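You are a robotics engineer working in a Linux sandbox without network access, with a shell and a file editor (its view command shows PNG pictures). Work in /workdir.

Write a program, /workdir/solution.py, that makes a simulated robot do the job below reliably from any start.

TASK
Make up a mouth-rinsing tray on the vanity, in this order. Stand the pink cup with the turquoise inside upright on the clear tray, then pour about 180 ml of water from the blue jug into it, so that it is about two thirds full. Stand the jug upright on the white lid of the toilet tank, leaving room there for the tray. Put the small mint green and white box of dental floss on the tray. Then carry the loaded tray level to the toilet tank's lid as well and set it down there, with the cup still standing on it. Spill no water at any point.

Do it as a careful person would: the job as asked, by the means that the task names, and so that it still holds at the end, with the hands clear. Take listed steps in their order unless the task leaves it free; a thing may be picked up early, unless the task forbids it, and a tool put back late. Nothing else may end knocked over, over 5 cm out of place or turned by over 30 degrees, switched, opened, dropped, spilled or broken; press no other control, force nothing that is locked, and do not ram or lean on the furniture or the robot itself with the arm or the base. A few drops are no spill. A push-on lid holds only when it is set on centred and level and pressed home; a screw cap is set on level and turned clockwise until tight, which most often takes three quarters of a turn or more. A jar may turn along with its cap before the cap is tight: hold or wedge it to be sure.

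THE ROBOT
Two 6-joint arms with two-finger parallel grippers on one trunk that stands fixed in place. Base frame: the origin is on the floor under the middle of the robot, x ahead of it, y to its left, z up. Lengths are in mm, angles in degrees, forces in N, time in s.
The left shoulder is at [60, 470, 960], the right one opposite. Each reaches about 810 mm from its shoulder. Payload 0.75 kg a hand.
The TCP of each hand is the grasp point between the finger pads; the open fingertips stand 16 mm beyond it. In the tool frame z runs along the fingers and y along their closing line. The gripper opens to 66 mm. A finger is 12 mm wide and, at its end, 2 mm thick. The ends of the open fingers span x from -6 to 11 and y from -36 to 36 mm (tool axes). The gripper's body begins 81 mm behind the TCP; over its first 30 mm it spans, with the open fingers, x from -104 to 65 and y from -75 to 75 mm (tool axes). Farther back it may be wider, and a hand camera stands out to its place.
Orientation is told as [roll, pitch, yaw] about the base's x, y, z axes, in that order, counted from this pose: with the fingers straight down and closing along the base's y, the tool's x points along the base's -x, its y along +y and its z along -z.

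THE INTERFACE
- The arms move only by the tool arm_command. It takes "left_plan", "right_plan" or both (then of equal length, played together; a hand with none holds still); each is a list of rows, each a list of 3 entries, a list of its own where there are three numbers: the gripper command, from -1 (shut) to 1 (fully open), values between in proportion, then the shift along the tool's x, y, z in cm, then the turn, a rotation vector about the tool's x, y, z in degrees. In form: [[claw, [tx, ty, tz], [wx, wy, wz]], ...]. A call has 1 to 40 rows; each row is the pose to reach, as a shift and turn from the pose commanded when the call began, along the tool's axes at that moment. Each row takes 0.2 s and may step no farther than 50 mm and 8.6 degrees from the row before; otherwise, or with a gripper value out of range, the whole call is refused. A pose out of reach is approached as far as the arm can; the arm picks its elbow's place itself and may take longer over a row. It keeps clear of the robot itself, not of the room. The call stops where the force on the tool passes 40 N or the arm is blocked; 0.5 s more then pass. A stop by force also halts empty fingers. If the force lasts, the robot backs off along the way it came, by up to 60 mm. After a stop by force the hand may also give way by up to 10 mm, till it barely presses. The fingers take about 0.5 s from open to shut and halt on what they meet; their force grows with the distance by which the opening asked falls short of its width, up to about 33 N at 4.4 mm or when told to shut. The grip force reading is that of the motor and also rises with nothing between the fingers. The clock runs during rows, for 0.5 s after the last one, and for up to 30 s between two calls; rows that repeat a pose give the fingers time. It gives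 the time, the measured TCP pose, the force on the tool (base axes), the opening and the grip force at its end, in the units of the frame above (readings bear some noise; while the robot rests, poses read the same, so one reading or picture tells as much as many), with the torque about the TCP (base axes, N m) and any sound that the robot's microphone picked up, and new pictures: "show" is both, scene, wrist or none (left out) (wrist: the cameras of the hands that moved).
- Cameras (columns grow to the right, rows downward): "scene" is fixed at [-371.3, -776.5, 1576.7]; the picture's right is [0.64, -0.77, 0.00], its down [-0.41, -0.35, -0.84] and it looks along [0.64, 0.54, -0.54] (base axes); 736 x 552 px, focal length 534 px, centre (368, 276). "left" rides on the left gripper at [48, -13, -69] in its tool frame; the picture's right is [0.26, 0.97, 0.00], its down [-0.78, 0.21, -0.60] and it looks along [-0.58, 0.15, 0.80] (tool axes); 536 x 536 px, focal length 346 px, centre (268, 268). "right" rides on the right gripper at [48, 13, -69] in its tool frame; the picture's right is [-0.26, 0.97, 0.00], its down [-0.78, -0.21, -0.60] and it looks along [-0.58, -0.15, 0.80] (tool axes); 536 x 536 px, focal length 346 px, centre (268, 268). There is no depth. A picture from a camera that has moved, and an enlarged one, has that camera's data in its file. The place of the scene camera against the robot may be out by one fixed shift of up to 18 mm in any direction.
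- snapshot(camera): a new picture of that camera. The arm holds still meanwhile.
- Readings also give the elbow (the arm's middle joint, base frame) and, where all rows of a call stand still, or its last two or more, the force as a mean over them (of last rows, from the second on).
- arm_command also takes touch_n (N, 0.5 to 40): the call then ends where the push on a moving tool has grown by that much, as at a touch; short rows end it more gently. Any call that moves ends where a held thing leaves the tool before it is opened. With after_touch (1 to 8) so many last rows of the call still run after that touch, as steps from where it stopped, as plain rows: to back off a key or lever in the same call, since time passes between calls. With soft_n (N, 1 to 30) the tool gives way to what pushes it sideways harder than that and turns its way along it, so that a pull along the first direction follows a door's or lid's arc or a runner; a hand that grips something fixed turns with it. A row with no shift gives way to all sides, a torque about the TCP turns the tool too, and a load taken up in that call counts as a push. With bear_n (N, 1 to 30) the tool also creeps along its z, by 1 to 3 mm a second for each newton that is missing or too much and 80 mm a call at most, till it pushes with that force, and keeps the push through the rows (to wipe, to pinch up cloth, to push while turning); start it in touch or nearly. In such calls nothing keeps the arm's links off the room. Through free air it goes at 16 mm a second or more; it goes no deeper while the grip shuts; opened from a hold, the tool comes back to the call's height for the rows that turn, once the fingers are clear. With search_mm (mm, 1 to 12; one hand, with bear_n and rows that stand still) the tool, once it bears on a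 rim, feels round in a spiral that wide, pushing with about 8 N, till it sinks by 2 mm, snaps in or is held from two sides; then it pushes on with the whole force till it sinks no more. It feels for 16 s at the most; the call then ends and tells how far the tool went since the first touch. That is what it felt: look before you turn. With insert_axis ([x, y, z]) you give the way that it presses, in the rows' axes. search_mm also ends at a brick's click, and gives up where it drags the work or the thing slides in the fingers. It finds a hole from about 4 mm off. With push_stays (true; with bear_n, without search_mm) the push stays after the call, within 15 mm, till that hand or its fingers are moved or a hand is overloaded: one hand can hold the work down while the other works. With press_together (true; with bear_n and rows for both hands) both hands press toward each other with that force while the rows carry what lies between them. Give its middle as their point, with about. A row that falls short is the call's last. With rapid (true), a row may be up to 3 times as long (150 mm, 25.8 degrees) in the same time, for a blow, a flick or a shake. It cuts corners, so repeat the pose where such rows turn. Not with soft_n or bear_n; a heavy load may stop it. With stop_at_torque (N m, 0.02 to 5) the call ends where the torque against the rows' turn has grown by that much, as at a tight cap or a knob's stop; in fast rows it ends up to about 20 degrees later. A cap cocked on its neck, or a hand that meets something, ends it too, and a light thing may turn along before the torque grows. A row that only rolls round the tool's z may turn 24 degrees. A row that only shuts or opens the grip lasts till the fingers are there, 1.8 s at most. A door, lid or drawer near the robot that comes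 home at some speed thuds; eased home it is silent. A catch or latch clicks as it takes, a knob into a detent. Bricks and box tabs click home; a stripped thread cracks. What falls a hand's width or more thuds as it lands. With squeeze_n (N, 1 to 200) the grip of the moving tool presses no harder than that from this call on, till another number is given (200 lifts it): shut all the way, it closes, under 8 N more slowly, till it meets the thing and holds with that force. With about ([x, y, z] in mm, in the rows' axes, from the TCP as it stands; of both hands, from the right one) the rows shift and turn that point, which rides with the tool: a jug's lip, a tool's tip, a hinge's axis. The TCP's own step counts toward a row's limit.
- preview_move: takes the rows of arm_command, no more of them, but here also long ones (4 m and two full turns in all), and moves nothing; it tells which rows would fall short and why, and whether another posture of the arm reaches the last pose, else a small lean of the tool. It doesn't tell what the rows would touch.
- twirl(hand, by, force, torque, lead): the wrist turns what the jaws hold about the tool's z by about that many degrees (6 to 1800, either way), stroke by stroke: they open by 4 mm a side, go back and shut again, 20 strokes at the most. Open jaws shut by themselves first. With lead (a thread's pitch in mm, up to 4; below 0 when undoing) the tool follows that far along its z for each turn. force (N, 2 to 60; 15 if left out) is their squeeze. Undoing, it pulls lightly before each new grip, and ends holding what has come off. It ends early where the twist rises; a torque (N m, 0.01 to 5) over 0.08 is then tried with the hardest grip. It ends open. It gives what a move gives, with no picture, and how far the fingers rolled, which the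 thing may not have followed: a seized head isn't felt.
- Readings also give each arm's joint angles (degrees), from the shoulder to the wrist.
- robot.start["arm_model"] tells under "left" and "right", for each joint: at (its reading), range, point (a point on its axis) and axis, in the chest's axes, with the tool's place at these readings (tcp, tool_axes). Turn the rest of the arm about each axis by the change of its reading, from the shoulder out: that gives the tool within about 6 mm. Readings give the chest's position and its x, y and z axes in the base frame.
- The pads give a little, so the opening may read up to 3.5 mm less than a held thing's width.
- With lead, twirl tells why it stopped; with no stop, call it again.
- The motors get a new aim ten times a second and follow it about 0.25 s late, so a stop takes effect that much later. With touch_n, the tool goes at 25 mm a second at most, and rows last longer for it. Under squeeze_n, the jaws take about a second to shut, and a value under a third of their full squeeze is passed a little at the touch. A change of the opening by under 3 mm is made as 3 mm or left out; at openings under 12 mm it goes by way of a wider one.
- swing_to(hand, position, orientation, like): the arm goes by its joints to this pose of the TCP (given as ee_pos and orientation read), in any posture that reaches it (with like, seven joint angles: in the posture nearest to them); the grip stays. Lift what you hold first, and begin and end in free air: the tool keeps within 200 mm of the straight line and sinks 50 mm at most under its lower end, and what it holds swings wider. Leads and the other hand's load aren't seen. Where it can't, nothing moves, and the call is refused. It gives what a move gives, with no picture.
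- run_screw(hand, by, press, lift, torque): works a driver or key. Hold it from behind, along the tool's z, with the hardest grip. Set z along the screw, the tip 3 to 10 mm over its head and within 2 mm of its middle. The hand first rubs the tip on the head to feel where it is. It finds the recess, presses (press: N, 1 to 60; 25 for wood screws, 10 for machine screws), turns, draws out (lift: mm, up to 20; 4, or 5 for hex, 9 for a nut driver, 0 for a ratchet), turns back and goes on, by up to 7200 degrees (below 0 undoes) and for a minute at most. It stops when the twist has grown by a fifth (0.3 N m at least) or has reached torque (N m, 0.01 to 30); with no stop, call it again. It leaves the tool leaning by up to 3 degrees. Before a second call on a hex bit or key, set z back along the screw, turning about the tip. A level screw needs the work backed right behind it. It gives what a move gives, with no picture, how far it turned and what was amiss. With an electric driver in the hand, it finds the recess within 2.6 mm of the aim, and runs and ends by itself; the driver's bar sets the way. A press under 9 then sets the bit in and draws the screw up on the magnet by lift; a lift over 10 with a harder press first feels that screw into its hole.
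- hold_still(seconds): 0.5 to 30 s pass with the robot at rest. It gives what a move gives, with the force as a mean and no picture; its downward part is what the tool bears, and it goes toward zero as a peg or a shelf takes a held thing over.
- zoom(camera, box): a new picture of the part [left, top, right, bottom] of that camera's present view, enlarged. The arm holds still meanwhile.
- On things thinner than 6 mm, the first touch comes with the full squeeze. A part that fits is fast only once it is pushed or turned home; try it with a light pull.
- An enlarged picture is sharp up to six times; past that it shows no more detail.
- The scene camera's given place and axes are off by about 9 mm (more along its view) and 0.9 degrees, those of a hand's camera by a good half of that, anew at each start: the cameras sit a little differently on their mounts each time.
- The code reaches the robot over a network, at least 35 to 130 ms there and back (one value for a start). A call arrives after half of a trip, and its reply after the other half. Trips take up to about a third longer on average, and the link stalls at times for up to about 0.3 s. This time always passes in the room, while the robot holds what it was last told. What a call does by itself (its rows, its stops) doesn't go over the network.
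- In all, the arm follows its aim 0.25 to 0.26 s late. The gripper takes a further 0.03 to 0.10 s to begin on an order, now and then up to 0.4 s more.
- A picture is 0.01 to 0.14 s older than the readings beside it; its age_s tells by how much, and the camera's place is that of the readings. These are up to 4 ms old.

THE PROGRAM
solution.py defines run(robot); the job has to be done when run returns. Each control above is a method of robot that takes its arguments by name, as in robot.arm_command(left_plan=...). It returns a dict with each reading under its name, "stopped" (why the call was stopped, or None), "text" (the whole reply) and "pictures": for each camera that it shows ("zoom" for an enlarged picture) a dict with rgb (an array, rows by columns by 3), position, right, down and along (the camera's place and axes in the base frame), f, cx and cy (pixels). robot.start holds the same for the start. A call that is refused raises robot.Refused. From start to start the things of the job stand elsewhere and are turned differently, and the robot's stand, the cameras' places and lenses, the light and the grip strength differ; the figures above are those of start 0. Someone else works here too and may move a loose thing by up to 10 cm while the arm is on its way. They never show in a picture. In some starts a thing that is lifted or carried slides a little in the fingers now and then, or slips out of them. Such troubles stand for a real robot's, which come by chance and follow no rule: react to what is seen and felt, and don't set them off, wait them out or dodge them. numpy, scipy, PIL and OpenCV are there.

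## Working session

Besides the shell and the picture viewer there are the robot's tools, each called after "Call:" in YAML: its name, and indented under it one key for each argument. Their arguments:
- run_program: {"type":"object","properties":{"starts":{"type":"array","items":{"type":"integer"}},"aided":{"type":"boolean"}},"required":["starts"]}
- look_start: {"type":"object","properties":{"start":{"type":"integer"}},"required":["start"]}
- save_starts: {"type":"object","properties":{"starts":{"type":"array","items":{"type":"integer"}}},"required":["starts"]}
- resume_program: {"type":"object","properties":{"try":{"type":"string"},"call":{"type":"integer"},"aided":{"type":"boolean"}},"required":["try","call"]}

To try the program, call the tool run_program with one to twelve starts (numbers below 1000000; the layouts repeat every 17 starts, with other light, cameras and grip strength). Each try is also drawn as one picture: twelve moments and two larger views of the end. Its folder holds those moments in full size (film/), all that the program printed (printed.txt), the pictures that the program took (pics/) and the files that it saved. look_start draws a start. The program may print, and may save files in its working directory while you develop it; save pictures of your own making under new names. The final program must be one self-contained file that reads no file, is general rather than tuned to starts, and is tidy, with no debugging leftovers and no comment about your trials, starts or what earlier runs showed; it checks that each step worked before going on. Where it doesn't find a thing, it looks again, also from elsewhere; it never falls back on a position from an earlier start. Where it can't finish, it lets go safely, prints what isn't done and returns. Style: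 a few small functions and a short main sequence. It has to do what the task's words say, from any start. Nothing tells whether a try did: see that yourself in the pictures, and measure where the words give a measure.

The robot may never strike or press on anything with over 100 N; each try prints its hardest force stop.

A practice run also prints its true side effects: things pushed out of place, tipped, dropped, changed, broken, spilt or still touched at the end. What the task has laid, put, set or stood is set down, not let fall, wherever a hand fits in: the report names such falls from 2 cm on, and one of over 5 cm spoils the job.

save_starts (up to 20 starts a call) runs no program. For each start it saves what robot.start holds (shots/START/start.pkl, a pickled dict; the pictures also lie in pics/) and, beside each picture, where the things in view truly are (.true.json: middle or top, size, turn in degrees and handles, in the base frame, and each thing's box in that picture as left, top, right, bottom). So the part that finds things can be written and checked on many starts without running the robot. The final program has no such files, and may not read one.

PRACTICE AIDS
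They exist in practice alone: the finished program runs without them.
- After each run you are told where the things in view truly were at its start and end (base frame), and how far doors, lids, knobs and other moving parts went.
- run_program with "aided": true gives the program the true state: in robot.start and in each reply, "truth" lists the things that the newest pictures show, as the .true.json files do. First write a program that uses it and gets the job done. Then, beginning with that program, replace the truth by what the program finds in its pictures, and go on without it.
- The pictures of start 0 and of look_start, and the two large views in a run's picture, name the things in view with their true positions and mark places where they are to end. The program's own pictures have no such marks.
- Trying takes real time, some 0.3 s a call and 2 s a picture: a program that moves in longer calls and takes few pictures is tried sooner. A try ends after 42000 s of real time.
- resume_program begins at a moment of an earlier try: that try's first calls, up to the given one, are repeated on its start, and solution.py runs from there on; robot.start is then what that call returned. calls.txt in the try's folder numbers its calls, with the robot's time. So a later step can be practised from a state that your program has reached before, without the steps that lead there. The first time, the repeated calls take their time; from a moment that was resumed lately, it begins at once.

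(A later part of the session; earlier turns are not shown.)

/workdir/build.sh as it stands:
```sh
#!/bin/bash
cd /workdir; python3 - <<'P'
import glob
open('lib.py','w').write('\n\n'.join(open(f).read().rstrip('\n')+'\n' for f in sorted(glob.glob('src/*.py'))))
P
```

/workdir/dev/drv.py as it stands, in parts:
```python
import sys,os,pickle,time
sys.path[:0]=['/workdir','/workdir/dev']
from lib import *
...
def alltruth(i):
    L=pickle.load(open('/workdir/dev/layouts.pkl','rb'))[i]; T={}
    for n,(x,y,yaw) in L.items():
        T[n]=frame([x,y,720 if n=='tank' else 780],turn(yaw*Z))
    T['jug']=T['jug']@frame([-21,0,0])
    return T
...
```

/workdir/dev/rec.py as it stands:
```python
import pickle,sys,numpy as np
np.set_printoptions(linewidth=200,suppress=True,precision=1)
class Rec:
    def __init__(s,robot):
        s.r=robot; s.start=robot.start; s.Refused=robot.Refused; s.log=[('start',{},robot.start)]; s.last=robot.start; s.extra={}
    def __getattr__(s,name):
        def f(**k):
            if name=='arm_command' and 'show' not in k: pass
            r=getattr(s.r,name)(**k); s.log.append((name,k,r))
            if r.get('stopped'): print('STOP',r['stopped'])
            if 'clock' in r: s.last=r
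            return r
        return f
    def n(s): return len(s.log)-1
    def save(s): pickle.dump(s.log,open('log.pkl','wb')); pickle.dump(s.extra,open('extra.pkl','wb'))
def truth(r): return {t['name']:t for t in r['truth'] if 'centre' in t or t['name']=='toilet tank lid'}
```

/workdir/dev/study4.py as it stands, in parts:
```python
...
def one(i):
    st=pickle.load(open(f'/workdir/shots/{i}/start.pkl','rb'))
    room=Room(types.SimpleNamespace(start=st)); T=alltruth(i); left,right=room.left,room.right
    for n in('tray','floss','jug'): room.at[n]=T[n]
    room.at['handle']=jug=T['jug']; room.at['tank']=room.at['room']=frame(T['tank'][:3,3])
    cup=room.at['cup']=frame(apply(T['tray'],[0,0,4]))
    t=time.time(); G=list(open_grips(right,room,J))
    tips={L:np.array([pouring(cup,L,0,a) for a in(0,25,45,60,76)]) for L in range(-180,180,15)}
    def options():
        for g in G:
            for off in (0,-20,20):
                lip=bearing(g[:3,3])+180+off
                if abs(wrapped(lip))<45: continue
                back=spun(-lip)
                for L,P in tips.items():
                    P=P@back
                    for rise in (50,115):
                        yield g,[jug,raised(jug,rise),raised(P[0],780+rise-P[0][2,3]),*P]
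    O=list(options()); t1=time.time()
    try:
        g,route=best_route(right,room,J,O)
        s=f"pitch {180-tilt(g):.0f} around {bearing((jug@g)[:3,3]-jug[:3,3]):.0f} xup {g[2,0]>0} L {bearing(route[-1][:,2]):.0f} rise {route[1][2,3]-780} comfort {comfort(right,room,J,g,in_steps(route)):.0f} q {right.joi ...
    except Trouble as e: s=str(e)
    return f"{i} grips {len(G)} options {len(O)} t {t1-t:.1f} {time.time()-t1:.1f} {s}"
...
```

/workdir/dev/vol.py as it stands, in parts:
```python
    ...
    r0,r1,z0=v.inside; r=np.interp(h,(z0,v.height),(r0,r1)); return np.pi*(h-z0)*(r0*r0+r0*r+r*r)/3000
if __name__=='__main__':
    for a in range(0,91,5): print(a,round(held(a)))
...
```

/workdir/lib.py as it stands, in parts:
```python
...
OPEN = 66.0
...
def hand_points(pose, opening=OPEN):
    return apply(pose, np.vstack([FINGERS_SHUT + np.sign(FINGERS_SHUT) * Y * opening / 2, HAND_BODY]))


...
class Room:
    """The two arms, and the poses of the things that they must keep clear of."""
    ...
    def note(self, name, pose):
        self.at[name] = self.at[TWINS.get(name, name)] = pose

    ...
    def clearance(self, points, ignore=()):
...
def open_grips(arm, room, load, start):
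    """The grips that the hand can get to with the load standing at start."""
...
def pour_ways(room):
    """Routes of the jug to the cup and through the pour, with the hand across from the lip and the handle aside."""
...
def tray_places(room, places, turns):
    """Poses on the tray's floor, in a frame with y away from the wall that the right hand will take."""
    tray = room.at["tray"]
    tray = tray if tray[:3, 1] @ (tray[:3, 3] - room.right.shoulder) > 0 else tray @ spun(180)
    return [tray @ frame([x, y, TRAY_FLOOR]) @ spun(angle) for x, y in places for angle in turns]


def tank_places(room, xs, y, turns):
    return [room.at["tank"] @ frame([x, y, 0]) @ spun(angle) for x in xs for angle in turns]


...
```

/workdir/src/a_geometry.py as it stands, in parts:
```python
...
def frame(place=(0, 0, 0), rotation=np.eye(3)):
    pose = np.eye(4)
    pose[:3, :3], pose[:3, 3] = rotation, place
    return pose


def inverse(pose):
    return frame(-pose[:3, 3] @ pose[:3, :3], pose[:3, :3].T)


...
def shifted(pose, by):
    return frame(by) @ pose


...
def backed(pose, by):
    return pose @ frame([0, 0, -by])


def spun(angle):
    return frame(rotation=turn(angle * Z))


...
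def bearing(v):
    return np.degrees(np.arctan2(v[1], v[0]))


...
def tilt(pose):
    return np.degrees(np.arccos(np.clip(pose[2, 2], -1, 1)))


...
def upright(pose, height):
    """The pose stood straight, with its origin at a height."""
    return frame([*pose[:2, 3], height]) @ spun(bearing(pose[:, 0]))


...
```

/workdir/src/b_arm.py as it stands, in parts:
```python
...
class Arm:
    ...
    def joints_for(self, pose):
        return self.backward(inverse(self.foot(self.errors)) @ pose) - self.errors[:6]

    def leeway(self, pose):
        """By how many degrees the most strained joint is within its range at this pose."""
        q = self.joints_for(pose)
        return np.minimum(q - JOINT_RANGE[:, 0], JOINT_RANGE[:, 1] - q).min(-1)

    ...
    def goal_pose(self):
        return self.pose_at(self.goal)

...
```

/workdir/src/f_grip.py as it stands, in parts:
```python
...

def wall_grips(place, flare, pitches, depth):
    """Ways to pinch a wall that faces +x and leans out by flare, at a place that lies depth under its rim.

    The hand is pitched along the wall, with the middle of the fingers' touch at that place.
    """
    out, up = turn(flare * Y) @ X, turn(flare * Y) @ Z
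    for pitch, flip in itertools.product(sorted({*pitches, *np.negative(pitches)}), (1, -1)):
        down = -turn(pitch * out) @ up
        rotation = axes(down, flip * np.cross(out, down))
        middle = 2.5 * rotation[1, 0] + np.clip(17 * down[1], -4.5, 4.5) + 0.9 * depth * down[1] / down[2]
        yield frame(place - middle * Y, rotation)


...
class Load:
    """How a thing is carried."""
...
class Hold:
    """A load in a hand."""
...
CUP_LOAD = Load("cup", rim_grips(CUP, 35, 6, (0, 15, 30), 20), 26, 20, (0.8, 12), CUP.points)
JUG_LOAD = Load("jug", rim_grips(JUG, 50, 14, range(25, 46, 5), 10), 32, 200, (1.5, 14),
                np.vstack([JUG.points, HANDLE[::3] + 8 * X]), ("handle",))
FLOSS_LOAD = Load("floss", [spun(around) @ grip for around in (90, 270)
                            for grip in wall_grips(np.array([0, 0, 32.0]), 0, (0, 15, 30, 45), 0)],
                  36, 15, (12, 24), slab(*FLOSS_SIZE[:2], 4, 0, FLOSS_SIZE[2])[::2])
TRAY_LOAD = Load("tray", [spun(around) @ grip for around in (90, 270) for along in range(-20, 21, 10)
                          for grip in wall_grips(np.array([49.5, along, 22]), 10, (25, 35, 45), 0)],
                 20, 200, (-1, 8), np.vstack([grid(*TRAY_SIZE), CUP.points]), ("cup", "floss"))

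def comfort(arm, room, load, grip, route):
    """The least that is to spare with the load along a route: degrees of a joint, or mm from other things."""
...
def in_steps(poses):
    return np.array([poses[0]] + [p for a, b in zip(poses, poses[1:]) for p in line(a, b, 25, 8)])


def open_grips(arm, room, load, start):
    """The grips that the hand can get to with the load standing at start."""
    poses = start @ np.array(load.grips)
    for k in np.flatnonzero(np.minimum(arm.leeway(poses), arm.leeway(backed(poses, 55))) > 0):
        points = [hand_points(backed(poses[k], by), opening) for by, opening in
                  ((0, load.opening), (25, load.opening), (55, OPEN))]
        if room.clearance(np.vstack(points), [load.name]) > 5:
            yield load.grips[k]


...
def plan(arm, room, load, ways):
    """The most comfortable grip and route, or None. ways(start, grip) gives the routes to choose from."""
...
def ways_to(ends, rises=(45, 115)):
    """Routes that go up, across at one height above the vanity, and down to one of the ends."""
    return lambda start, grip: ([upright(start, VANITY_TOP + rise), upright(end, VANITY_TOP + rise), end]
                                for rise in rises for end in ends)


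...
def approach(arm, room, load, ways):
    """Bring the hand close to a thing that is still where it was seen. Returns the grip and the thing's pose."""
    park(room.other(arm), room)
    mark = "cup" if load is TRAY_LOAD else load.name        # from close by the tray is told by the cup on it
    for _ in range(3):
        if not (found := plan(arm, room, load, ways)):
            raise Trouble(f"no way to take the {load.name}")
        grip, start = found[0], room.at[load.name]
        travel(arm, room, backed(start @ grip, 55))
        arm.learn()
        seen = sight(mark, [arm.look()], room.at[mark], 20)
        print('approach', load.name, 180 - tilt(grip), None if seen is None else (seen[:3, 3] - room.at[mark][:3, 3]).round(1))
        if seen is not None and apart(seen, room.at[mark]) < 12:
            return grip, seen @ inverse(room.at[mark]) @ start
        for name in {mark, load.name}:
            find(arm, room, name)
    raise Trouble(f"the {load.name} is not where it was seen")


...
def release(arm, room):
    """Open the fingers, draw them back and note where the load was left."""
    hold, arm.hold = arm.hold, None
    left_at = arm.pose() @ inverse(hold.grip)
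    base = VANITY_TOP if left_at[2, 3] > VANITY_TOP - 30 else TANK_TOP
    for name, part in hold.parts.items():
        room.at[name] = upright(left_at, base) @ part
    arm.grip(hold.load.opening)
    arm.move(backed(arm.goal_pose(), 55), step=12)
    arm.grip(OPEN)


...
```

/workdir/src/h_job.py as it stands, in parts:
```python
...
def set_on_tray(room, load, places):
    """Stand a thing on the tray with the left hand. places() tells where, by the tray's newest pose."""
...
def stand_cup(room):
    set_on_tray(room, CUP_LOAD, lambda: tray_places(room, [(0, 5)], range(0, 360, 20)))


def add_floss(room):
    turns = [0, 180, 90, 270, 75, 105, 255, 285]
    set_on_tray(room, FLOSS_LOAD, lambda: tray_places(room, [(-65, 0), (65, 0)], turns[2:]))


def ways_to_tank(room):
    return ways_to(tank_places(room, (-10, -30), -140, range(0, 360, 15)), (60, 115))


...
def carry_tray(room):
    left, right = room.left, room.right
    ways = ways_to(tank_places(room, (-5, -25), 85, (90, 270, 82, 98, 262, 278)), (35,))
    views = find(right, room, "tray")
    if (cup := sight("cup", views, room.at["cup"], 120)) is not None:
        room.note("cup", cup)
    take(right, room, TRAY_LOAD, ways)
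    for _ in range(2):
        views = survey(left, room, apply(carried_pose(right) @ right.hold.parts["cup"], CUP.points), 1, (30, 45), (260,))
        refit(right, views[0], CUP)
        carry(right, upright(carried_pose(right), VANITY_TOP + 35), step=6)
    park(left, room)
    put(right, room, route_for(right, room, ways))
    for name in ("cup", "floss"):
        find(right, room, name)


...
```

```bash
cd /workdir && python3 - <<'E'
s=open('/workdir/src/f_grip.py').read()
s=s.replace('''FLOSS_LOAD = Load("floss", [spun(around) @ grip for around in (90, 270)
                            for grip in wall_grips(np.array([0, 0, 32.0]), 0, (0, 15, 30, 45), 0)],''','''FLOSS_LOAD = Load("floss", [spun(90) @ grip for grip in wall_grips(32 * Z, 0, (0, 15, 30, 45), 0)],''')
open('/workdir/src/f_grip.py','w').write(s)
E
./build.sh; cat > dev/study5.py <<'E'
import sys; sys.path[:0]=['/workdir/dev']
from drv import *
import types,itertools,dataclasses
np.set_printoptions(linewidth=220,suppress=True,precision=0)
END=dataclasses.replace(FLOSS_LOAD,grips=list(wall_grips(32*Z,0,(0,15,30,45),0)),opening=58)
def mk(i):
    st=pickle.load(open(f'/workdir/shots/{i}/start.pkl','rb'))
    room=Room(types.SimpleNamespace(start=st)); T=alltruth(i)
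    for n in('tray','floss','jug','cup'): room.note(n,T[n])
    room.note('tank',frame(T['tank'][:3,3])); room.water['jug']=330
    return room
def tell(arm,room,load,ways,tag=''):
    t=time.time(); f=plan(arm,room,load,ways)
    if not f: return f'{tag} NONE',None
    g,r=f
    return f"{tag} p{180-tilt(g):.0f} c{comfort(arm,room,load,g,in_steps(r)):.0f} t{time.time()-t:.0f}",f
def one(i):
    room=mk(i); left,right=room.left,room.right; out=[str(i)]
    s,f=tell(left,room,CUP_LOAD,ways_to(tray_places(room,[(0,5)],range(0,360,20))),'cup'); out.append(s); room.note('cup',f[1][-1])
    for tag,load,pl in (('side90',FLOSS_LOAD,tray_places(room,[(-65,0),(65,0)],[90,270])),('side0',FLOSS_LOAD,tray_places(room,[(-61,0),(61,0)],[0,180])),
                        ('side45',FLOSS_LOAD,tray_places(room,[(-63,y) for y in(-10,10)]+[(63,y) for y in(-10,10)],[45,135,225,315])),('end90',END,tray_places(room,[(-65,0),(65,0)],[90,270]))):
        j=room.at.pop('jug'); room.at.pop('handle')
        out.append(tell(left,room,load,ways_to(pl),tag)[0]); room.note('jug',j)
    room.note('jug',tank_places(room,(-20,),-140,(90,))[0])
    for x in(-65,65):
        room.note('floss',tray_places(room,[(x,0)],[90])[0])
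        s,f=tell(right,room,TRAY_LOAD,ways_to(tank_places(room,(-5,-25),85,(90,270,82,98,262,278)),(35,)),f'tray{x}'); out.append(s+('' if not f else f" {(inverse(room.at['tank'])@f[1][-1])[0,3]:.0f} {bearing(f[1][-1][:,0]):.0f} g{f[0][:2,3]}"))
    return ' | '.join(out)
if __name__=='__main__':
    from multiprocessing import Pool
    for r in Pool(2).imap(one,range(17)): print(r)
E
python3 dev/study5.py
```

```text
0 | cup p7 c12 t1 | side90 NONE | side0 p15 c2 t0 | side45 p15 c6 t0 | end90 p15 c12 t0 | tray-65 NONE | tray65 NONE
1 | cup p7 c12 t1 | side90 NONE | side0 p15 c2 t0 | side45 p15 c5 t0 | end90 p15 c14 t0 | tray-65 NONE | tray65 NONE
2 | cup p7 c12 t1 | side90 NONE | side0 p15 c2 t0 | side45 p15 c2 t0 | end90 p15 c5 t0 | tray-65 NONE | tray65 NONE
3 | cup p7 c12 t1 | side90 NONE | side0 p15 c2 t0 | side45 p15 c2 t0 | end90 p15 c14 t0 | tray-65 NONE | tray65 NONE
4 | cup p7 c12 t2 | side90 NONE | side0 p15 c2 t0 | side45 p15 c6 t0 | end90 p15 c14 t0 | tray-65 NONE | tray65 NONE
5 | cup p7 c12 t1 | side90 NONE | side0 p15 c2 t0 | side45 p15 c6 t0 | end90 p15 c12 t0 | tray-65 NONE | tray65 NONE
6 | cup p7 c12 t1 | side90 NONE | side0 p15 c2 t0 | side45 p15 c2 t0 | end90 p15 c12 t0 | tray-65 NONE | tray65 NONE
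7 | cup p7 c12 t2 | side90 NONE | side0 p15 c2 t0 | side45 p15 c6 t0 | end90 p15 c14 t0 | tray-65 NONE | tray65 NONE
8 | cup p7 c12 t1 | side90 NONE | side0 p15 c2 t0 | side45 p15 c3 t0 | end90 p15 c14 t0 | tray-65 NONE | tray65 NONE
9 | cup p7 c12 t1 | side90 NONE | side0 p15 c2 t0 | side45 p15 c6 t0 | end90 p15 c14 t0 | tray-65 NONE | tray65 NONE
10 | cup p7 c12 t1 | side90 NONE | side0 p15 c2 t0 | side45 p15 c2 t0 | end90 p15 c14 t0 | tray-65 NONE | tray65 NONE
11 | cup p7 c12 t2 | side90 NONE | side0 p15 c2 t0 | side45 p15 c2 t0 | end90 p15 c14 t0 | tray-65 NONE | tray65 NONE
12 | cup p7 c12 t2 | side90 NONE | side0 p15 c1 t0 | side45 p15 c6 t0 | end90 p15 c14 t0 | tray-65 NONE | tray65 NONE
13 | cup p7 c12 t1 | side90 NONE | side0 p15 c2 t0 | side45 p15 c2 t0 | end90 p15 c14 t0 | tray-65 NONE | tray65 NONE
14 | cup p7 c12 t2 | side90 NONE | side0 p15 c2 t0 | side45 p15 c6 t0 | end90 p15 c14 t0 | tray-65 NONE | tray65 NONE
15 | cup p7 c12 t2 | side90 NONE | side0 p15 c2 t0 | side45 p15 c6 t0 | end90 p15 c12 t0 | tray-65 NONE | tray65 NONE
16 | cup p7 c12 t2 | side90 NONE | side0 NONE | side45 p15 c6 t0 | end90 p15 c14 t0 | tray-65 NONE | tray65 NONE
```

```bash
cd /workdir && cat > dev/study6.py <<'E'
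from study5 import *
room=mk(2); right=room.right
room.note('cup',tray_places(room,[(0,5)],[0])[0]); room.note('floss',tray_places(room,[(65,0)],[90])[0]); room.note('jug',tank_places(room,(-20,),-140,(90,))[0])
tray=room.at['tray']
for cy in (5,8):
  room.note('cup',tray_places(room,[(0,cy)],[0])[0])
  for g in TRAY_LOAD.grips:
    p=tray@g
    if p[1,3]>tray[1,3] or p[2,0]<0: continue
    cl=[room.clearance(hand_points(backed(p,by),o),['tray']) for by,o in((0,20),(0,14),(25,20),(55,66),(55,40))]
    print(cy,(p[:3,3]-tray[:3,3]),'z',p[:3,2]*100,'lee',right.leeway(p).round(),right.leeway(backed(p,55)).round(),np.array(cl))
E
cd dev; python3 study6.py
```

```text
5 [ -3. -51.  22.] z [-72.  -3. -70.] lee 16.0 14.0 [ -6.  -3.  -0. -12.   1.]
5 [ -3. -51.  22.] z [-59.   2. -81.] lee 23.0 23.0 [ -7.  -5.  -0. -13.  -1.]
5 [ -3. -51.  22.] z [-45.   7. -89.] lee 29.0 32.0 [ -9.  -6.  -2. -14.  -2.]
5 [-16. -54.  22.] z [ 38.  24. -89.] lee 9.0 15.0 [-9. -9.  9.  6. 14.]
5 [-16. -54.  22.] z [ 53.  26. -81.] lee 14.0 18.0 [-26. -26. -11.  11.  13.]
5 [-15. -54.  22.] z [ 67.  27. -70.] lee 23.0 27.0 [-38. -38. -36. -16. -16.]
5 [  7. -49.  22.] z [-72.  -3. -70.] lee 15.0 11.0 [-6. -3.  3. -7.  4.]
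5 [  7. -49.  22.] z [-59.   2. -81.] lee 22.0 22.0 [ -6.  -3.   0. -10.   2.]
5 [  7. -49.  22.] z [-45.   7. -89.] lee 28.0 30.0 [ -6.  -3.  -0. -12.  -0.]
5 [ -6. -52.  22.] z [ 38.  24. -89.] lee 9.0 15.0 [-9. -9.  4. -2.  7.]
5 [ -6. -52.  22.] z [ 53.  26. -81.] lee 13.0 17.0 [-22. -22. -11.   3.  12.]
5 [ -6. -52.  22.] z [ 67.  27. -70.] lee 23.0 26.0 [-28. -28. -33. -16. -16.]
5 [ 16. -47.  22.] z [-72.  -3. -70.] lee 13.0 6.0 [-3. -1.  6. -1.  9.]
5 [ 17. -47.  22.] z [-59.   2. -81.] lee 20.0 20.0 [-5. -2.  4. -4.  6.]
5 [ 17. -47.  22.] z [-45.   7. -89.] lee 27.0 29.0 [-6. -3.  1. -8.  2.]
5 [  4. -50.  22.] z [ 38.  24. -89.] lee 9.0 15.0 [-6. -4.  1. -8.  2.]
5 [  4. -50.  22.] z [ 53.  26. -81.] lee 12.0 16.0 [-18. -18. -11.  -4.   6.]
5 [  4. -50.  22.] z [ 67.  27. -70.] lee 22.0 25.0 [-18. -18. -29. -16. -16.]
5 [ 26. -45.  22.] z [-72.  -3. -70.] lee 11.0 0.0 [-0.  1.  6.  7.  7.]
5 [ 26. -45.  22.] z [-59.   2. -81.] lee 18.0 17.0 [-1.  1.  8.  3. 12.]
5 [ 27. -45.  22.] z [-45.   7. -89.] lee 25.0 27.0 [-5. -2.  4. -2.  7.]
5 [ 13. -48.  22.] z [ 38.  24. -89.] lee 9.0 15.0 [ -6.  -3.  -0. -12.  -0.]
5 [ 14. -48.  22.] z [ 53.  26. -81.] lee 12.0 16.0 [ -9.  -9. -10. -10.   2.]
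5 [ 14. -48.  22.] z [ 67.  27. -70.] lee 21.0 24.0 [-13. -13. -25. -16. -16.]
5 [ 36. -43.  22.] z [-72.  -3. -70.] lee 9.0 -7.0 [-0.  1.  7.  1.  7.]
5 [ 36. -43.  22.] z [-59.   2. -81.] lee 17.0 13.0 [ 1.  4.  8.  5. 13.]
5 [ 36. -43.  22.] z [-45.   7. -89.] lee 24.0 25.0 [-1.  1.  9.  6. 14.]
5 [ 23. -46.  22.] z [ 38.  24. -89.] lee 9.0 15.0 [ -9.  -6.  -2. -14.  -2.]
5 [ 23. -46.  22.] z [ 53.  26. -81.] lee 11.0 15.0 [ -7.  -5.  -6. -13.  -1.]
5 [ 24. -46.  22.] z [ 67.  27. -70.] lee 20.0 23.0 [-13. -13. -15. -16. -16.]
8 [ -3. -51.  22.] z [-72.  -3. -70.] lee 16.0 14.0 [-3. -3.  2. -9.  3.]
8 [ -3. -51.  22.] z [-59.   2. -81.] lee 23.0 23.0 [ -4.  -2.   3. -11.   1.]
8 [ -3. -51.  22.] z [-45.   7. -89.] lee 29.0 32.0 [ -6.  -4.   1. -11.   1.]
8 [-16. -54.  22.] z [ 38.  24. -89.] lee 9.0 15.0 [-9. -9. 11.  8. 16.]
8 [-16. -54.  22.] z [ 53.  26. -81.] lee 14.0 18.0 [-26. -26. -11.  13.  13.]
8 [-15. -54.  22.] z [ 67.  27. -70.] lee 23.0 27.0 [-38. -38. -36. -16. -16.]
8 [  7. -49.  22.] z [-72.  -3. -70.] lee 15.0 11.0 [-3. -1.  6. -5.  7.]
8 [  7. -49.  22.] z [-59.   2. -81.] lee 22.0 22.0 [-3. -1.  3. -7.  5.]
8 [  7. -49.  22.] z [-45.   7. -89.] lee 28.0 30.0 [ -3.  -1.   3. -10.   2.]
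8 [ -6. -52.  22.] z [ 38.  24. -89.] lee 9.0 15.0 [-9. -9.  6.  1. 10.]
8 [ -6. -52.  22.] z [ 53.  26. -81.] lee 13.0 17.0 [-22. -22. -11.   5.  13.]
8 [ -6. -52.  22.] z [ 67.  27. -70.] lee 23.0 26.0 [-28. -28. -33. -16. -16.]
8 [ 16. -47.  22.] z [-72.  -3. -70.] lee 13.0 6.0 [-3. -1.  6.  1. 10.]
8 [ 17. -47.  22.] z [-59.   2. -81.] lee 20.0 20.0 [-2. -0.  6. -2.  9.]
8 [ 17. -47.  22.] z [-45.   7. -89.] lee 27.0 29.0 [-3. -1.  4. -6.  4.]
8 [  4. -50.  22.] z [ 38.  24. -89.] lee 9.0 15.0 [-4. -4.  4. -6.  4.]
8 [  4. -50.  22.] z [ 53.  26. -81.] lee 12.0 16.0 [-18. -18. -11.  -2.   9.]
8 [  4. -50.  22.] z [ 67.  27. -70.] lee 22.0 25.0 [-18. -18. -29. -16. -16.]
8 [ 26. -45.  22.] z [-72.  -3. -70.] lee 11.0 0.0 [-0.  1.  6.  7.  7.]
8 [ 26. -45.  22.] z [-59.   2. -81.] lee 18.0 17.0 [ 1.  4.  8.  5. 13.]
8 [ 27. -45.  22.] z [-45.   7. -89.] lee 25.0 27.0 [-2. -1.  6.  1. 10.]
8 [ 13. -48.  22.] z [ 38.  24. -89.] lee 9.0 15.0 [ -3.  -1.   3. -10.   2.]
8 [ 14. -48.  22.] z [ 53.  26. -81.] lee 12.0 16.0 [ -9.  -9. -10.  -7.   5.]
8 [ 14. -48.  22.] z [ 67.  27. -70.] lee 21.0 24.0 [-13. -13. -25. -16. -16.]
8 [ 36. -43.  22.] z [-72.  -3. -70.] lee 9.0 -7.0 [-0.  1.  7.  1.  7.]
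8 [ 36. -43.  22.] z [-59.   2. -81.] lee 17.0 13.0 [ 1.  4.  8.  5. 13.]
8 [ 36. -43.  22.] z [-45.   7. -89.] lee 24.0 25.0 [ 1.  4. 11.  8. 16.]
8 [ 23. -46.  22.] z [ 38.  24. -89.] lee 9.0 15.0 [ -6.  -4.   1. -11.   1.]
8 [ 23. -46.  22.] z [ 53.  26. -81.] lee 11.0 15.0 [ -4.  -2.  -6. -11.   1.]
8 [ 24. -46.  22.] z [ 67.  27. -70.] lee 20.0 23.0 [-13. -13. -15. -16. -16.]
```

```bash
cd /workdir && python3 - <<'E'
s=open('/workdir/src/f_grip.py').read()
def sub(a,b):
    global s
    assert a in s,a
    s=s.replace(a,b)
sub('''[spun(90) @ grip for grip in wall_grips(32 * Z, 0, (0, 15, 30, 45), 0)],
                  36, 15, (12, 24),''','''list(wall_grips(32 * Z, 0, (0, 15, 30, 45), 0)),
                  60, 15, (34, 47),''')
sub('''for along in range(-20, 21, 10)
                          for grip in wall_grips(np.array([49.5, along, 22]), 10, (25, 35, 45), 0)],
                 20, 200,''','''for along in (-32, -24, 24, 32)
                          for grip in wall_grips(np.array([49.5, along, 22]), 10, (15, 25, 35, 45), 0)],
                 18, 200,''')
sub('poses, 55','poses, STANDOFF'); sub('(55, OPEN)','(STANDOFF, OPEN)'); sub('@ grip, 55)','@ grip, STANDOFF)'); sub('goal_pose(), 55)','goal_pose(), STANDOFF)')
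sub('''def wall_grips(''','''STANDOFF = 70.0     # how far back from a grip the hand stops to look


def wall_grips(''')
sub('[load.name]) > 5','[load.name]) > 2')
open('/workdir/src/f_grip.py','w').write(s)
s=open('/workdir/src/h_job.py').read()
sub('[(0, 5)]','[(-3, 7)]')
sub('''    turns = [0, 180, 90, 270, 75, 105, 255, 285]
    set_on_tray(room, FLOSS_LOAD, lambda: tray_places(room, [(-65, 0), (65, 0)], turns[2:]))''','''    set_on_tray(room, FLOSS_LOAD, lambda: tray_places(room, [(-66, 0)], (90, 270, 75, 105, 255, 285)))''')
open('/workdir/src/h_job.py','w').write(s)
E
./build.sh; python3 - <<'E'
s=open('/workdir/dev/study5.py').read()
i,j=s.index('def one(i)'),s.index("if __name__")
s=s[:i]+'''def one(i):
    room=mk(i); left,right=room.left,room.right; out=[str(i)]
    s,f=tell(left,room,CUP_LOAD,ways_to(tray_places(room,[(-3,7)],range(0,360,20))),'cup'); out.append(s); room.note('cup',f[1][-1])
    pw,tw=pour_ways(room),ways_to_tank(room)
    def ways(start,grip):
        stows=[route[-1]@grip for route in tw(start,grip)]
        return pw(start,grip) if right.leeway(np.array(stows)).max()>3 else []
    s,f=tell(right,room,JUG_LOAD,ways,'jug'); out.append(s)
    if f:
        right.hold=Hold(JUG_LOAD,f[0],0,{}); right.goal=right.joints_for(f[1][3]@f[0]); del room.at['jug'],room.at['handle']
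        s,f=tell(right,room,JUG_LOAD,tw,'stow'); out.append(s); right.hold=None
    room.note('jug',f[1][-1] if f else tank_places(room,(-20,),-140,(90,))[0])
    s,f=tell(left,room,FLOSS_LOAD,ways_to(tray_places(room,[(-66,0)],(90,270,75,105,255,285))),'floss'); out.append(s); room.note('floss',f[1][-1])
    s,f=tell(right,room,TRAY_LOAD,ways_to(tank_places(room,(-5,-25),85,(90,270,82,98,262,278)),(35,)),f'tray'); out.append(s+('' if not f else f" {(inverse(room.at['tank'])@f[1][-1])[0,3]:.0f} {bearing(f[1][-1][:,0]):.0f} g{f[0][:2,3]} lee {right.leeway(f[1]@f[0])} hb {bearing(room.at['jug'][:,0]):.0f}"))
    return ' | '.join(out)
'''+s[j:]
open('/workdir/dev/study5.py','w').write(s)
E
python3 dev/study5.py
```

```text
0 | cup p7 c10 t1 | jug p35 c18 t1 | stow p35 c15 t0 | floss p15 c12 t0 | tray p18 c4 t0 -25 -98 g[ 39. -50.] lee [24. 28. 31. 21.] hb 165
1 | cup p7 c10 t1 | jug p30 c17 t1 | stow p30 c19 t0 | floss p15 c14 t0 | tray p18 c4 t0 -25 -98 g[ 39. -50.] lee [24. 28. 31. 21.] hb 105
2 | cup p7 c10 t1 | jug p25 c18 t2 | stow p25 c20 t0 | floss p15 c8 t0 | tray p18 c3 t0 -25 82 g[-39.  50.] lee [28. 32. 31. 21.] hb 0
3 | cup p7 c10 t1 | jug p30 c20 t1 | stow p30 c20 t0 | floss p15 c14 t0 | tray p18 c4 t0 -25 82 g[-39.  50.] lee [31. 35. 31. 21.] hb 105
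4 | cup p7 c10 t2 | jug p35 c18 t1 | stow p35 c20 t0 | floss p15 c14 t0 | tray p18 c4 t0 -5 -98 g[ 39. -50.] lee [17. 16. 27. 17.] hb 0
5 | cup p7 c10 t1 | jug p30 c17 t1 | stow p30 c19 t0 | floss p15 c12 t0 | tray p18 c4 t0 -25 -98 g[ 39. -50.] lee [24. 28. 31. 21.] hb 105
6 | cup p7 c10 t2 | jug p30 c17 t1 | stow p30 c19 t0 | floss p15 c12 t0 | tray p18 c4 t0 -25 -98 g[ 39. -50.] lee [24. 28. 31. 21.] hb 105
7 | cup p7 c10 t2 | jug p40 c16 t0 | stow p40 c19 t0 | floss p15 c14 t0 | tray p18 c4 t0 -5 -98 g[ 39. -50.] lee [17. 16. 27. 17.] hb 90
8 | cup p7 c10 t1 | jug p25 c18 t2 | stow p25 c20 t0 | floss p15 c14 t0 | tray p18 c4 t0 -25 -98 g[ 39. -50.] lee [24. 28. 31. 21.] hb 0
9 | cup p7 c10 t1 | jug p30 c17 t1 | stow p30 c19 t0 | floss p15 c14 t0 | tray p18 c4 t0 -25 -98 g[ 39. -50.] lee [24. 28. 31. 21.] hb 105
10 | cup p7 c10 t1 | jug p30 c20 t2 | stow p30 c20 t0 | floss p15 c14 t0 | tray p18 c4 t0 -25 -98 g[ 39. -50.] lee [28. 32. 31. 21.] hb 15
11 | cup p7 c10 t2 | jug p40 c16 t0 | stow p40 c19 t0 | floss p15 c14 t0 | tray p18 c4 t0 -5 -98 g[ 39. -50.] lee [17. 16. 27. 17.] hb 90
12 | cup p7 c10 t2 | jug p45 c4 t0 | stow p45 c7 t0 | floss p15 c14 t0 | tray p18 c4 t0 -25 82 g[-39.  50.] lee [18. 19. 18. 11.] hb 90
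13 | cup p7 c10 t1 | jug p40 c15 t0 | stow p40 c19 t0 | floss p15 c14 t0 | tray p18 c1 t0 -25 -90 g[ 39. -50.] lee [17. 17. 13.  9.] hb 120
14 | cup p7 c10 t2 | jug p45 c16 t0 | stow p45 c20 t0 | floss p15 c14 t0 | tray p18 c4 t0 -5 -98 g[ 39. -50.] lee [17. 16. 27. 17.] hb 0
15 | cup p7 c10 t2 | jug NONE | floss p15 c12 t0 | tray NONE
16 | cup p7 c10 t2 | jug p40 c16 t0 | stow p40 c19 t0 | floss p15 c12 t0 | tray p18 c4 t0 -5 -98 g[ 39. -50.] lee [17. 16. 27. 17.] hb 90
```

```bash
cd /workdir && sed -i 's/np.array(\[49.5, along, 22\])/np.array([50, along, 26])/' src/f_grip.py && sed -i 's/(-10, -30), -140,/(-10, -30), -155,/; s/(-5, -25), 85, (90, 270, 82, 98, 262, 278)/(-10, -25), 100, (90, 270)/' src/h_job.py && sed -i 's/(-5,-25),85,(90,270,82,98,262,278)/(-10,-25),100,(90,270)/; s/(-20,),-140/(-10,),-155/' dev/study5.py && ./build.sh && python3 dev/study5.py | cut -d'|' -f1,3-
```

```text
0 | jug p35 c18 t1 | stow p35 c20 t0 | floss p15 c12 t0 | tray p18 c8 t0 -25 -90 g[ 39. -50.] lee [25. 28. 29. 19.] hb 165
1 | jug p30 c17 t1 | stow p30 c19 t0 | floss p15 c14 t0 | tray p18 c8 t0 -25 -90 g[ 39. -50.] lee [25. 28. 29. 19.] hb 120
2 | jug p25 c18 t2 | stow p25 c20 t0 | floss p15 c8 t0 | tray p18 c3 t0 -25 90 g[-39.  50.] lee [29. 32. 29. 19.] hb 0
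3 | jug p30 c20 t1 | stow p30 c20 t0 | floss p15 c14 t0 | tray p18 c8 t0 -25 90 g[-39.  50.] lee [32. 35. 29. 19.] hb 105
4 | jug p35 c18 t1 | stow p35 c20 t0 | floss p15 c14 t0 | tray p18 c8 t0 -10 -90 g[ 39. -50.] lee [17. 16. 26. 16.] hb 0
5 | jug p30 c17 t1 | stow p30 c19 t0 | floss p15 c12 t0 | tray p18 c8 t0 -25 -90 g[ 39. -50.] lee [25. 28. 29. 19.] hb 120
6 | jug p30 c17 t1 | stow p30 c19 t0 | floss p15 c12 t0 | tray p18 c8 t0 -25 -90 g[ 39. -50.] lee [25. 28. 29. 19.] hb 120
7 | jug p40 c16 t1 | stow p40 c19 t0 | floss p15 c14 t0 | tray p18 c8 t0 -10 -90 g[ 39. -50.] lee [17. 16. 26. 16.] hb 90
8 | jug p25 c18 t2 | stow p25 c20 t0 | floss p15 c14 t0 | tray p18 c8 t0 -25 -90 g[ 39. -50.] lee [25. 28. 29. 19.] hb 0
9 | jug p30 c17 t1 | stow p30 c19 t0 | floss p15 c14 t0 | tray p18 c8 t0 -25 -90 g[ 39. -50.] lee [25. 28. 29. 19.] hb 120
10 | jug p30 c20 t2 | stow p30 c20 t0 | floss p15 c14 t0 | tray p18 c8 t0 -25 -90 g[ 39. -50.] lee [29. 32. 29. 19.] hb 0
11 | jug p40 c16 t1 | stow p40 c19 t0 | floss p15 c14 t0 | tray p18 c8 t0 -10 -90 g[ 39. -50.] lee [17. 16. 26. 16.] hb 90
12 | jug p45 c4 t0 | stow p45 c7 t0 | floss p15 c14 t0 | tray p18 c8 t0 -25 90 g[-39.  50.] lee [18. 19. 13.  9.] hb 90
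13 | jug p40 c15 t1 | stow p40 c19 t0 | floss p15 c14 t0 | tray p18 c8 t0 -25 -90 g[ 39. -50.] lee [17. 17. 13. 10.] hb 120
14 | jug p45 c16 t0 | stow p45 c20 t0 | floss p15 c14 t0 | tray p18 c8 t0 -10 -90 g[ 39. -50.] lee [17. 16. 26. 16.] hb 0
15 | jug NONE | floss p15 c12 t0 | tray NONE
16 | jug p40 c16 t0 | stow p40 c19 t0 | floss p15 c12 t0 | tray p18 c8 t0 -10 -90 g[ 39. -50.] lee [17. 16. 26. 16.] hb 90
```

```bash
cd /workdir && cat > dev/study6.py <<'E'
from study5 import *
print({i:pickle.load(open('/workdir/dev/layouts.pkl','rb'))[i] for i in(12,13,15)})
room=mk(15); right=room.right
room.note('cup',tray_places(room,[(-3,7)],[0])[0]); room.note('floss',tray_places(room,[(-66,0)],[90])[0]); room.note('jug',tank_places(room,(-10,),-155,(90,))[0])
tray=room.at['tray']; ways=ways_to(tank_places(room,(-10,-25),100,(90,270)),(35,))
for g in open_grips(right,room,TRAY_LOAD,tray):
    for r in ways(tray,g):
        r=np.array([tray,*r]); 
        if right.leeway(r@g).min()>-10: print(g[:3,3],180-tilt(g),right.leeway(r@g),right.joints_for(r@g)[:,5],room.clearance(hand_points(r[-1]@g,9),('tray','cup','floss')),comfort(right,room,TRAY_LOAD,g,in_steps(r)))
E
cd dev; python3 study6.py
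```

```text
{12: {'cup': [310.0, 140.0, -90.0], 'tray': [333.0, 20.0, -180.0], 'jug': [550.0, 30.0, 180.0], 'floss': [300.0, 325.0, -62.0], 'tank': [726.0, -443.0, -90.0]}, 13: {'cup': [302.0, 116.0, -174.0], 'tray': [380.0, -20.0, 0.0], 'jug': [550.0, -20.0, 180.0], 'floss': [280.0, 311.0, 17.0], 'tank': [726.0, -493.0, -90.0]}, 15: {'cup': [359.0, 142.0, -86.0], 'tray': [380.0, 30.0, 0.0], 'jug': [567.0, 46.0, -94.0], 'floss': [293.0, 311.0, 27.0], 'tank': [726.0, -443.0, -90.0]}}
```

```bash
cd /workdir && cat > dev/study6.py <<'E'
from study5 import *
TL=dataclasses.replace(TRAY_LOAD,grips=[spun(around)@grip for around in (90,270) for along in (-6,0,6) for grip in wall_grips(np.array([50,along,26]),10,(10,15,25,35),0)])
for i in (2,4,7,12,13,15):
  out=[str(i)]
  for jy,ys in((-160,(30,)),(-160,(60,)),(-160,(90,)),(160,(-60,))):
    room=mk(i); right=room.right
    room.note('cup',tray_places(room,[(35,7)],[0])[0]); room.note('floss',tray_places(room,[(-60,0)],[90])[0]); room.note('jug',tank_places(room,(-10,),jy,(180,))[0])
    ends=tank_places(room,(-10,-28),ys[0],(90,270))
    ways=ways_to(ends,(35,)) if jy<0 else lambda s,g:([upright(s,815),upright(shifted(e,-200*X),815),upright(e,815),e] for e in ends)
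    s,f=tell(right,room,TL,ways,f'{jy} {ys}'); out.append(s+('' if not f else f" {(inverse(room.at['tank'])@f[1][-1])[0,3]:.0f} g{f[0][:2,3]} lee {right.leeway(f[1]@f[0])}"))
  print(' | '.join(out))
E
cd dev; python3 study6.py
```

```text
2 | -160 (30,) p14 c3 t0 -28 g[ 6. 50.] lee [20. 25. 30. 20.] | -160 (60,) p14 c3 t0 -28 g[ 6. 50.] lee [20. 25. 29. 19.] | -160 (90,) p14 c3 t0 -28 g[ 6. 50.] lee [20. 25. 28. 18.] | 160 (-60,) p14 c3 t0 -28 g[ 6. 50.] lee [20. 25. 22. 30. 20.]
4 | -160 (30,) p14 c7 t0 -28 g[ -6. -50.] lee [31. 35. 28. 19.] | -160 (60,) p14 c7 t0 -28 g[ -6. -50.] lee [31. 35. 27. 18.] | -160 (90,) p14 c7 t0 -28 g[ -6. -50.] lee [31. 35. 25. 16.] | 160 (-60,) p14 c7 t0 -28 g[ -6. -50.] lee [31. 35. 24. 30. 20.]
7 | -160 (30,) p14 c7 t0 -28 g[ -6. -50.] lee [31. 35. 28. 19.] | -160 (60,) p14 c7 t0 -28 g[ -6. -50.] lee [31. 35. 27. 18.] | -160 (90,) p14 c7 t0 -28 g[ -6. -50.] lee [31. 35. 25. 16.] | 160 (-60,) p14 c7 t0 -28 g[ -6. -50.] lee [31. 35. 24. 30. 20.]
12 | -160 (30,) p14 c7 t0 -28 g[ 6. 50.] lee [30. 35. 10.  9.] | -160 (60,) p14 c7 t0 -28 g[ 6. 50.] lee [30. 35.  7.  7.] | -160 (90,) p14 c2 t0 -28 g[ 6. 50.] lee [30. 35.  2.  5.] | 160 (-60,) p14 c7 t0 -28 g[ 6. 50.] lee [30. 35. 27. 15. 11.]
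13 | -160 (30,) p14 c7 t0 -28 g[ -6. -50.] lee [28. 33. 14. 10.] | -160 (60,) p14 c7 t0 -28 g[ -6. -50.] lee [28. 33. 12. 10.] | -160 (90,) p14 c7 t0 -28 g[ -6. -50.] lee [28. 33.  9.  8.] | 160 (-60,) p14 c8 t0 -28 g[-11. -50.] lee [28. 33. 26. 14. 11.]
15 | -160 (30,) p14 c7 t0 -28 g[ -6. -50.] lee [28. 31. 10.  9.] | -160 (60,) p14 c7 t0 -28 g[ -6. -50.] lee [28. 31.  7.  7.] | -160 (90,) p14 c2 t0 -28 g[ -6. -50.] lee [28. 31.  2.  5.] | 160 (-60,) p14 c7 t0 -28 g[ -6. -50.] lee [28. 31. 27. 15. 11.]
```

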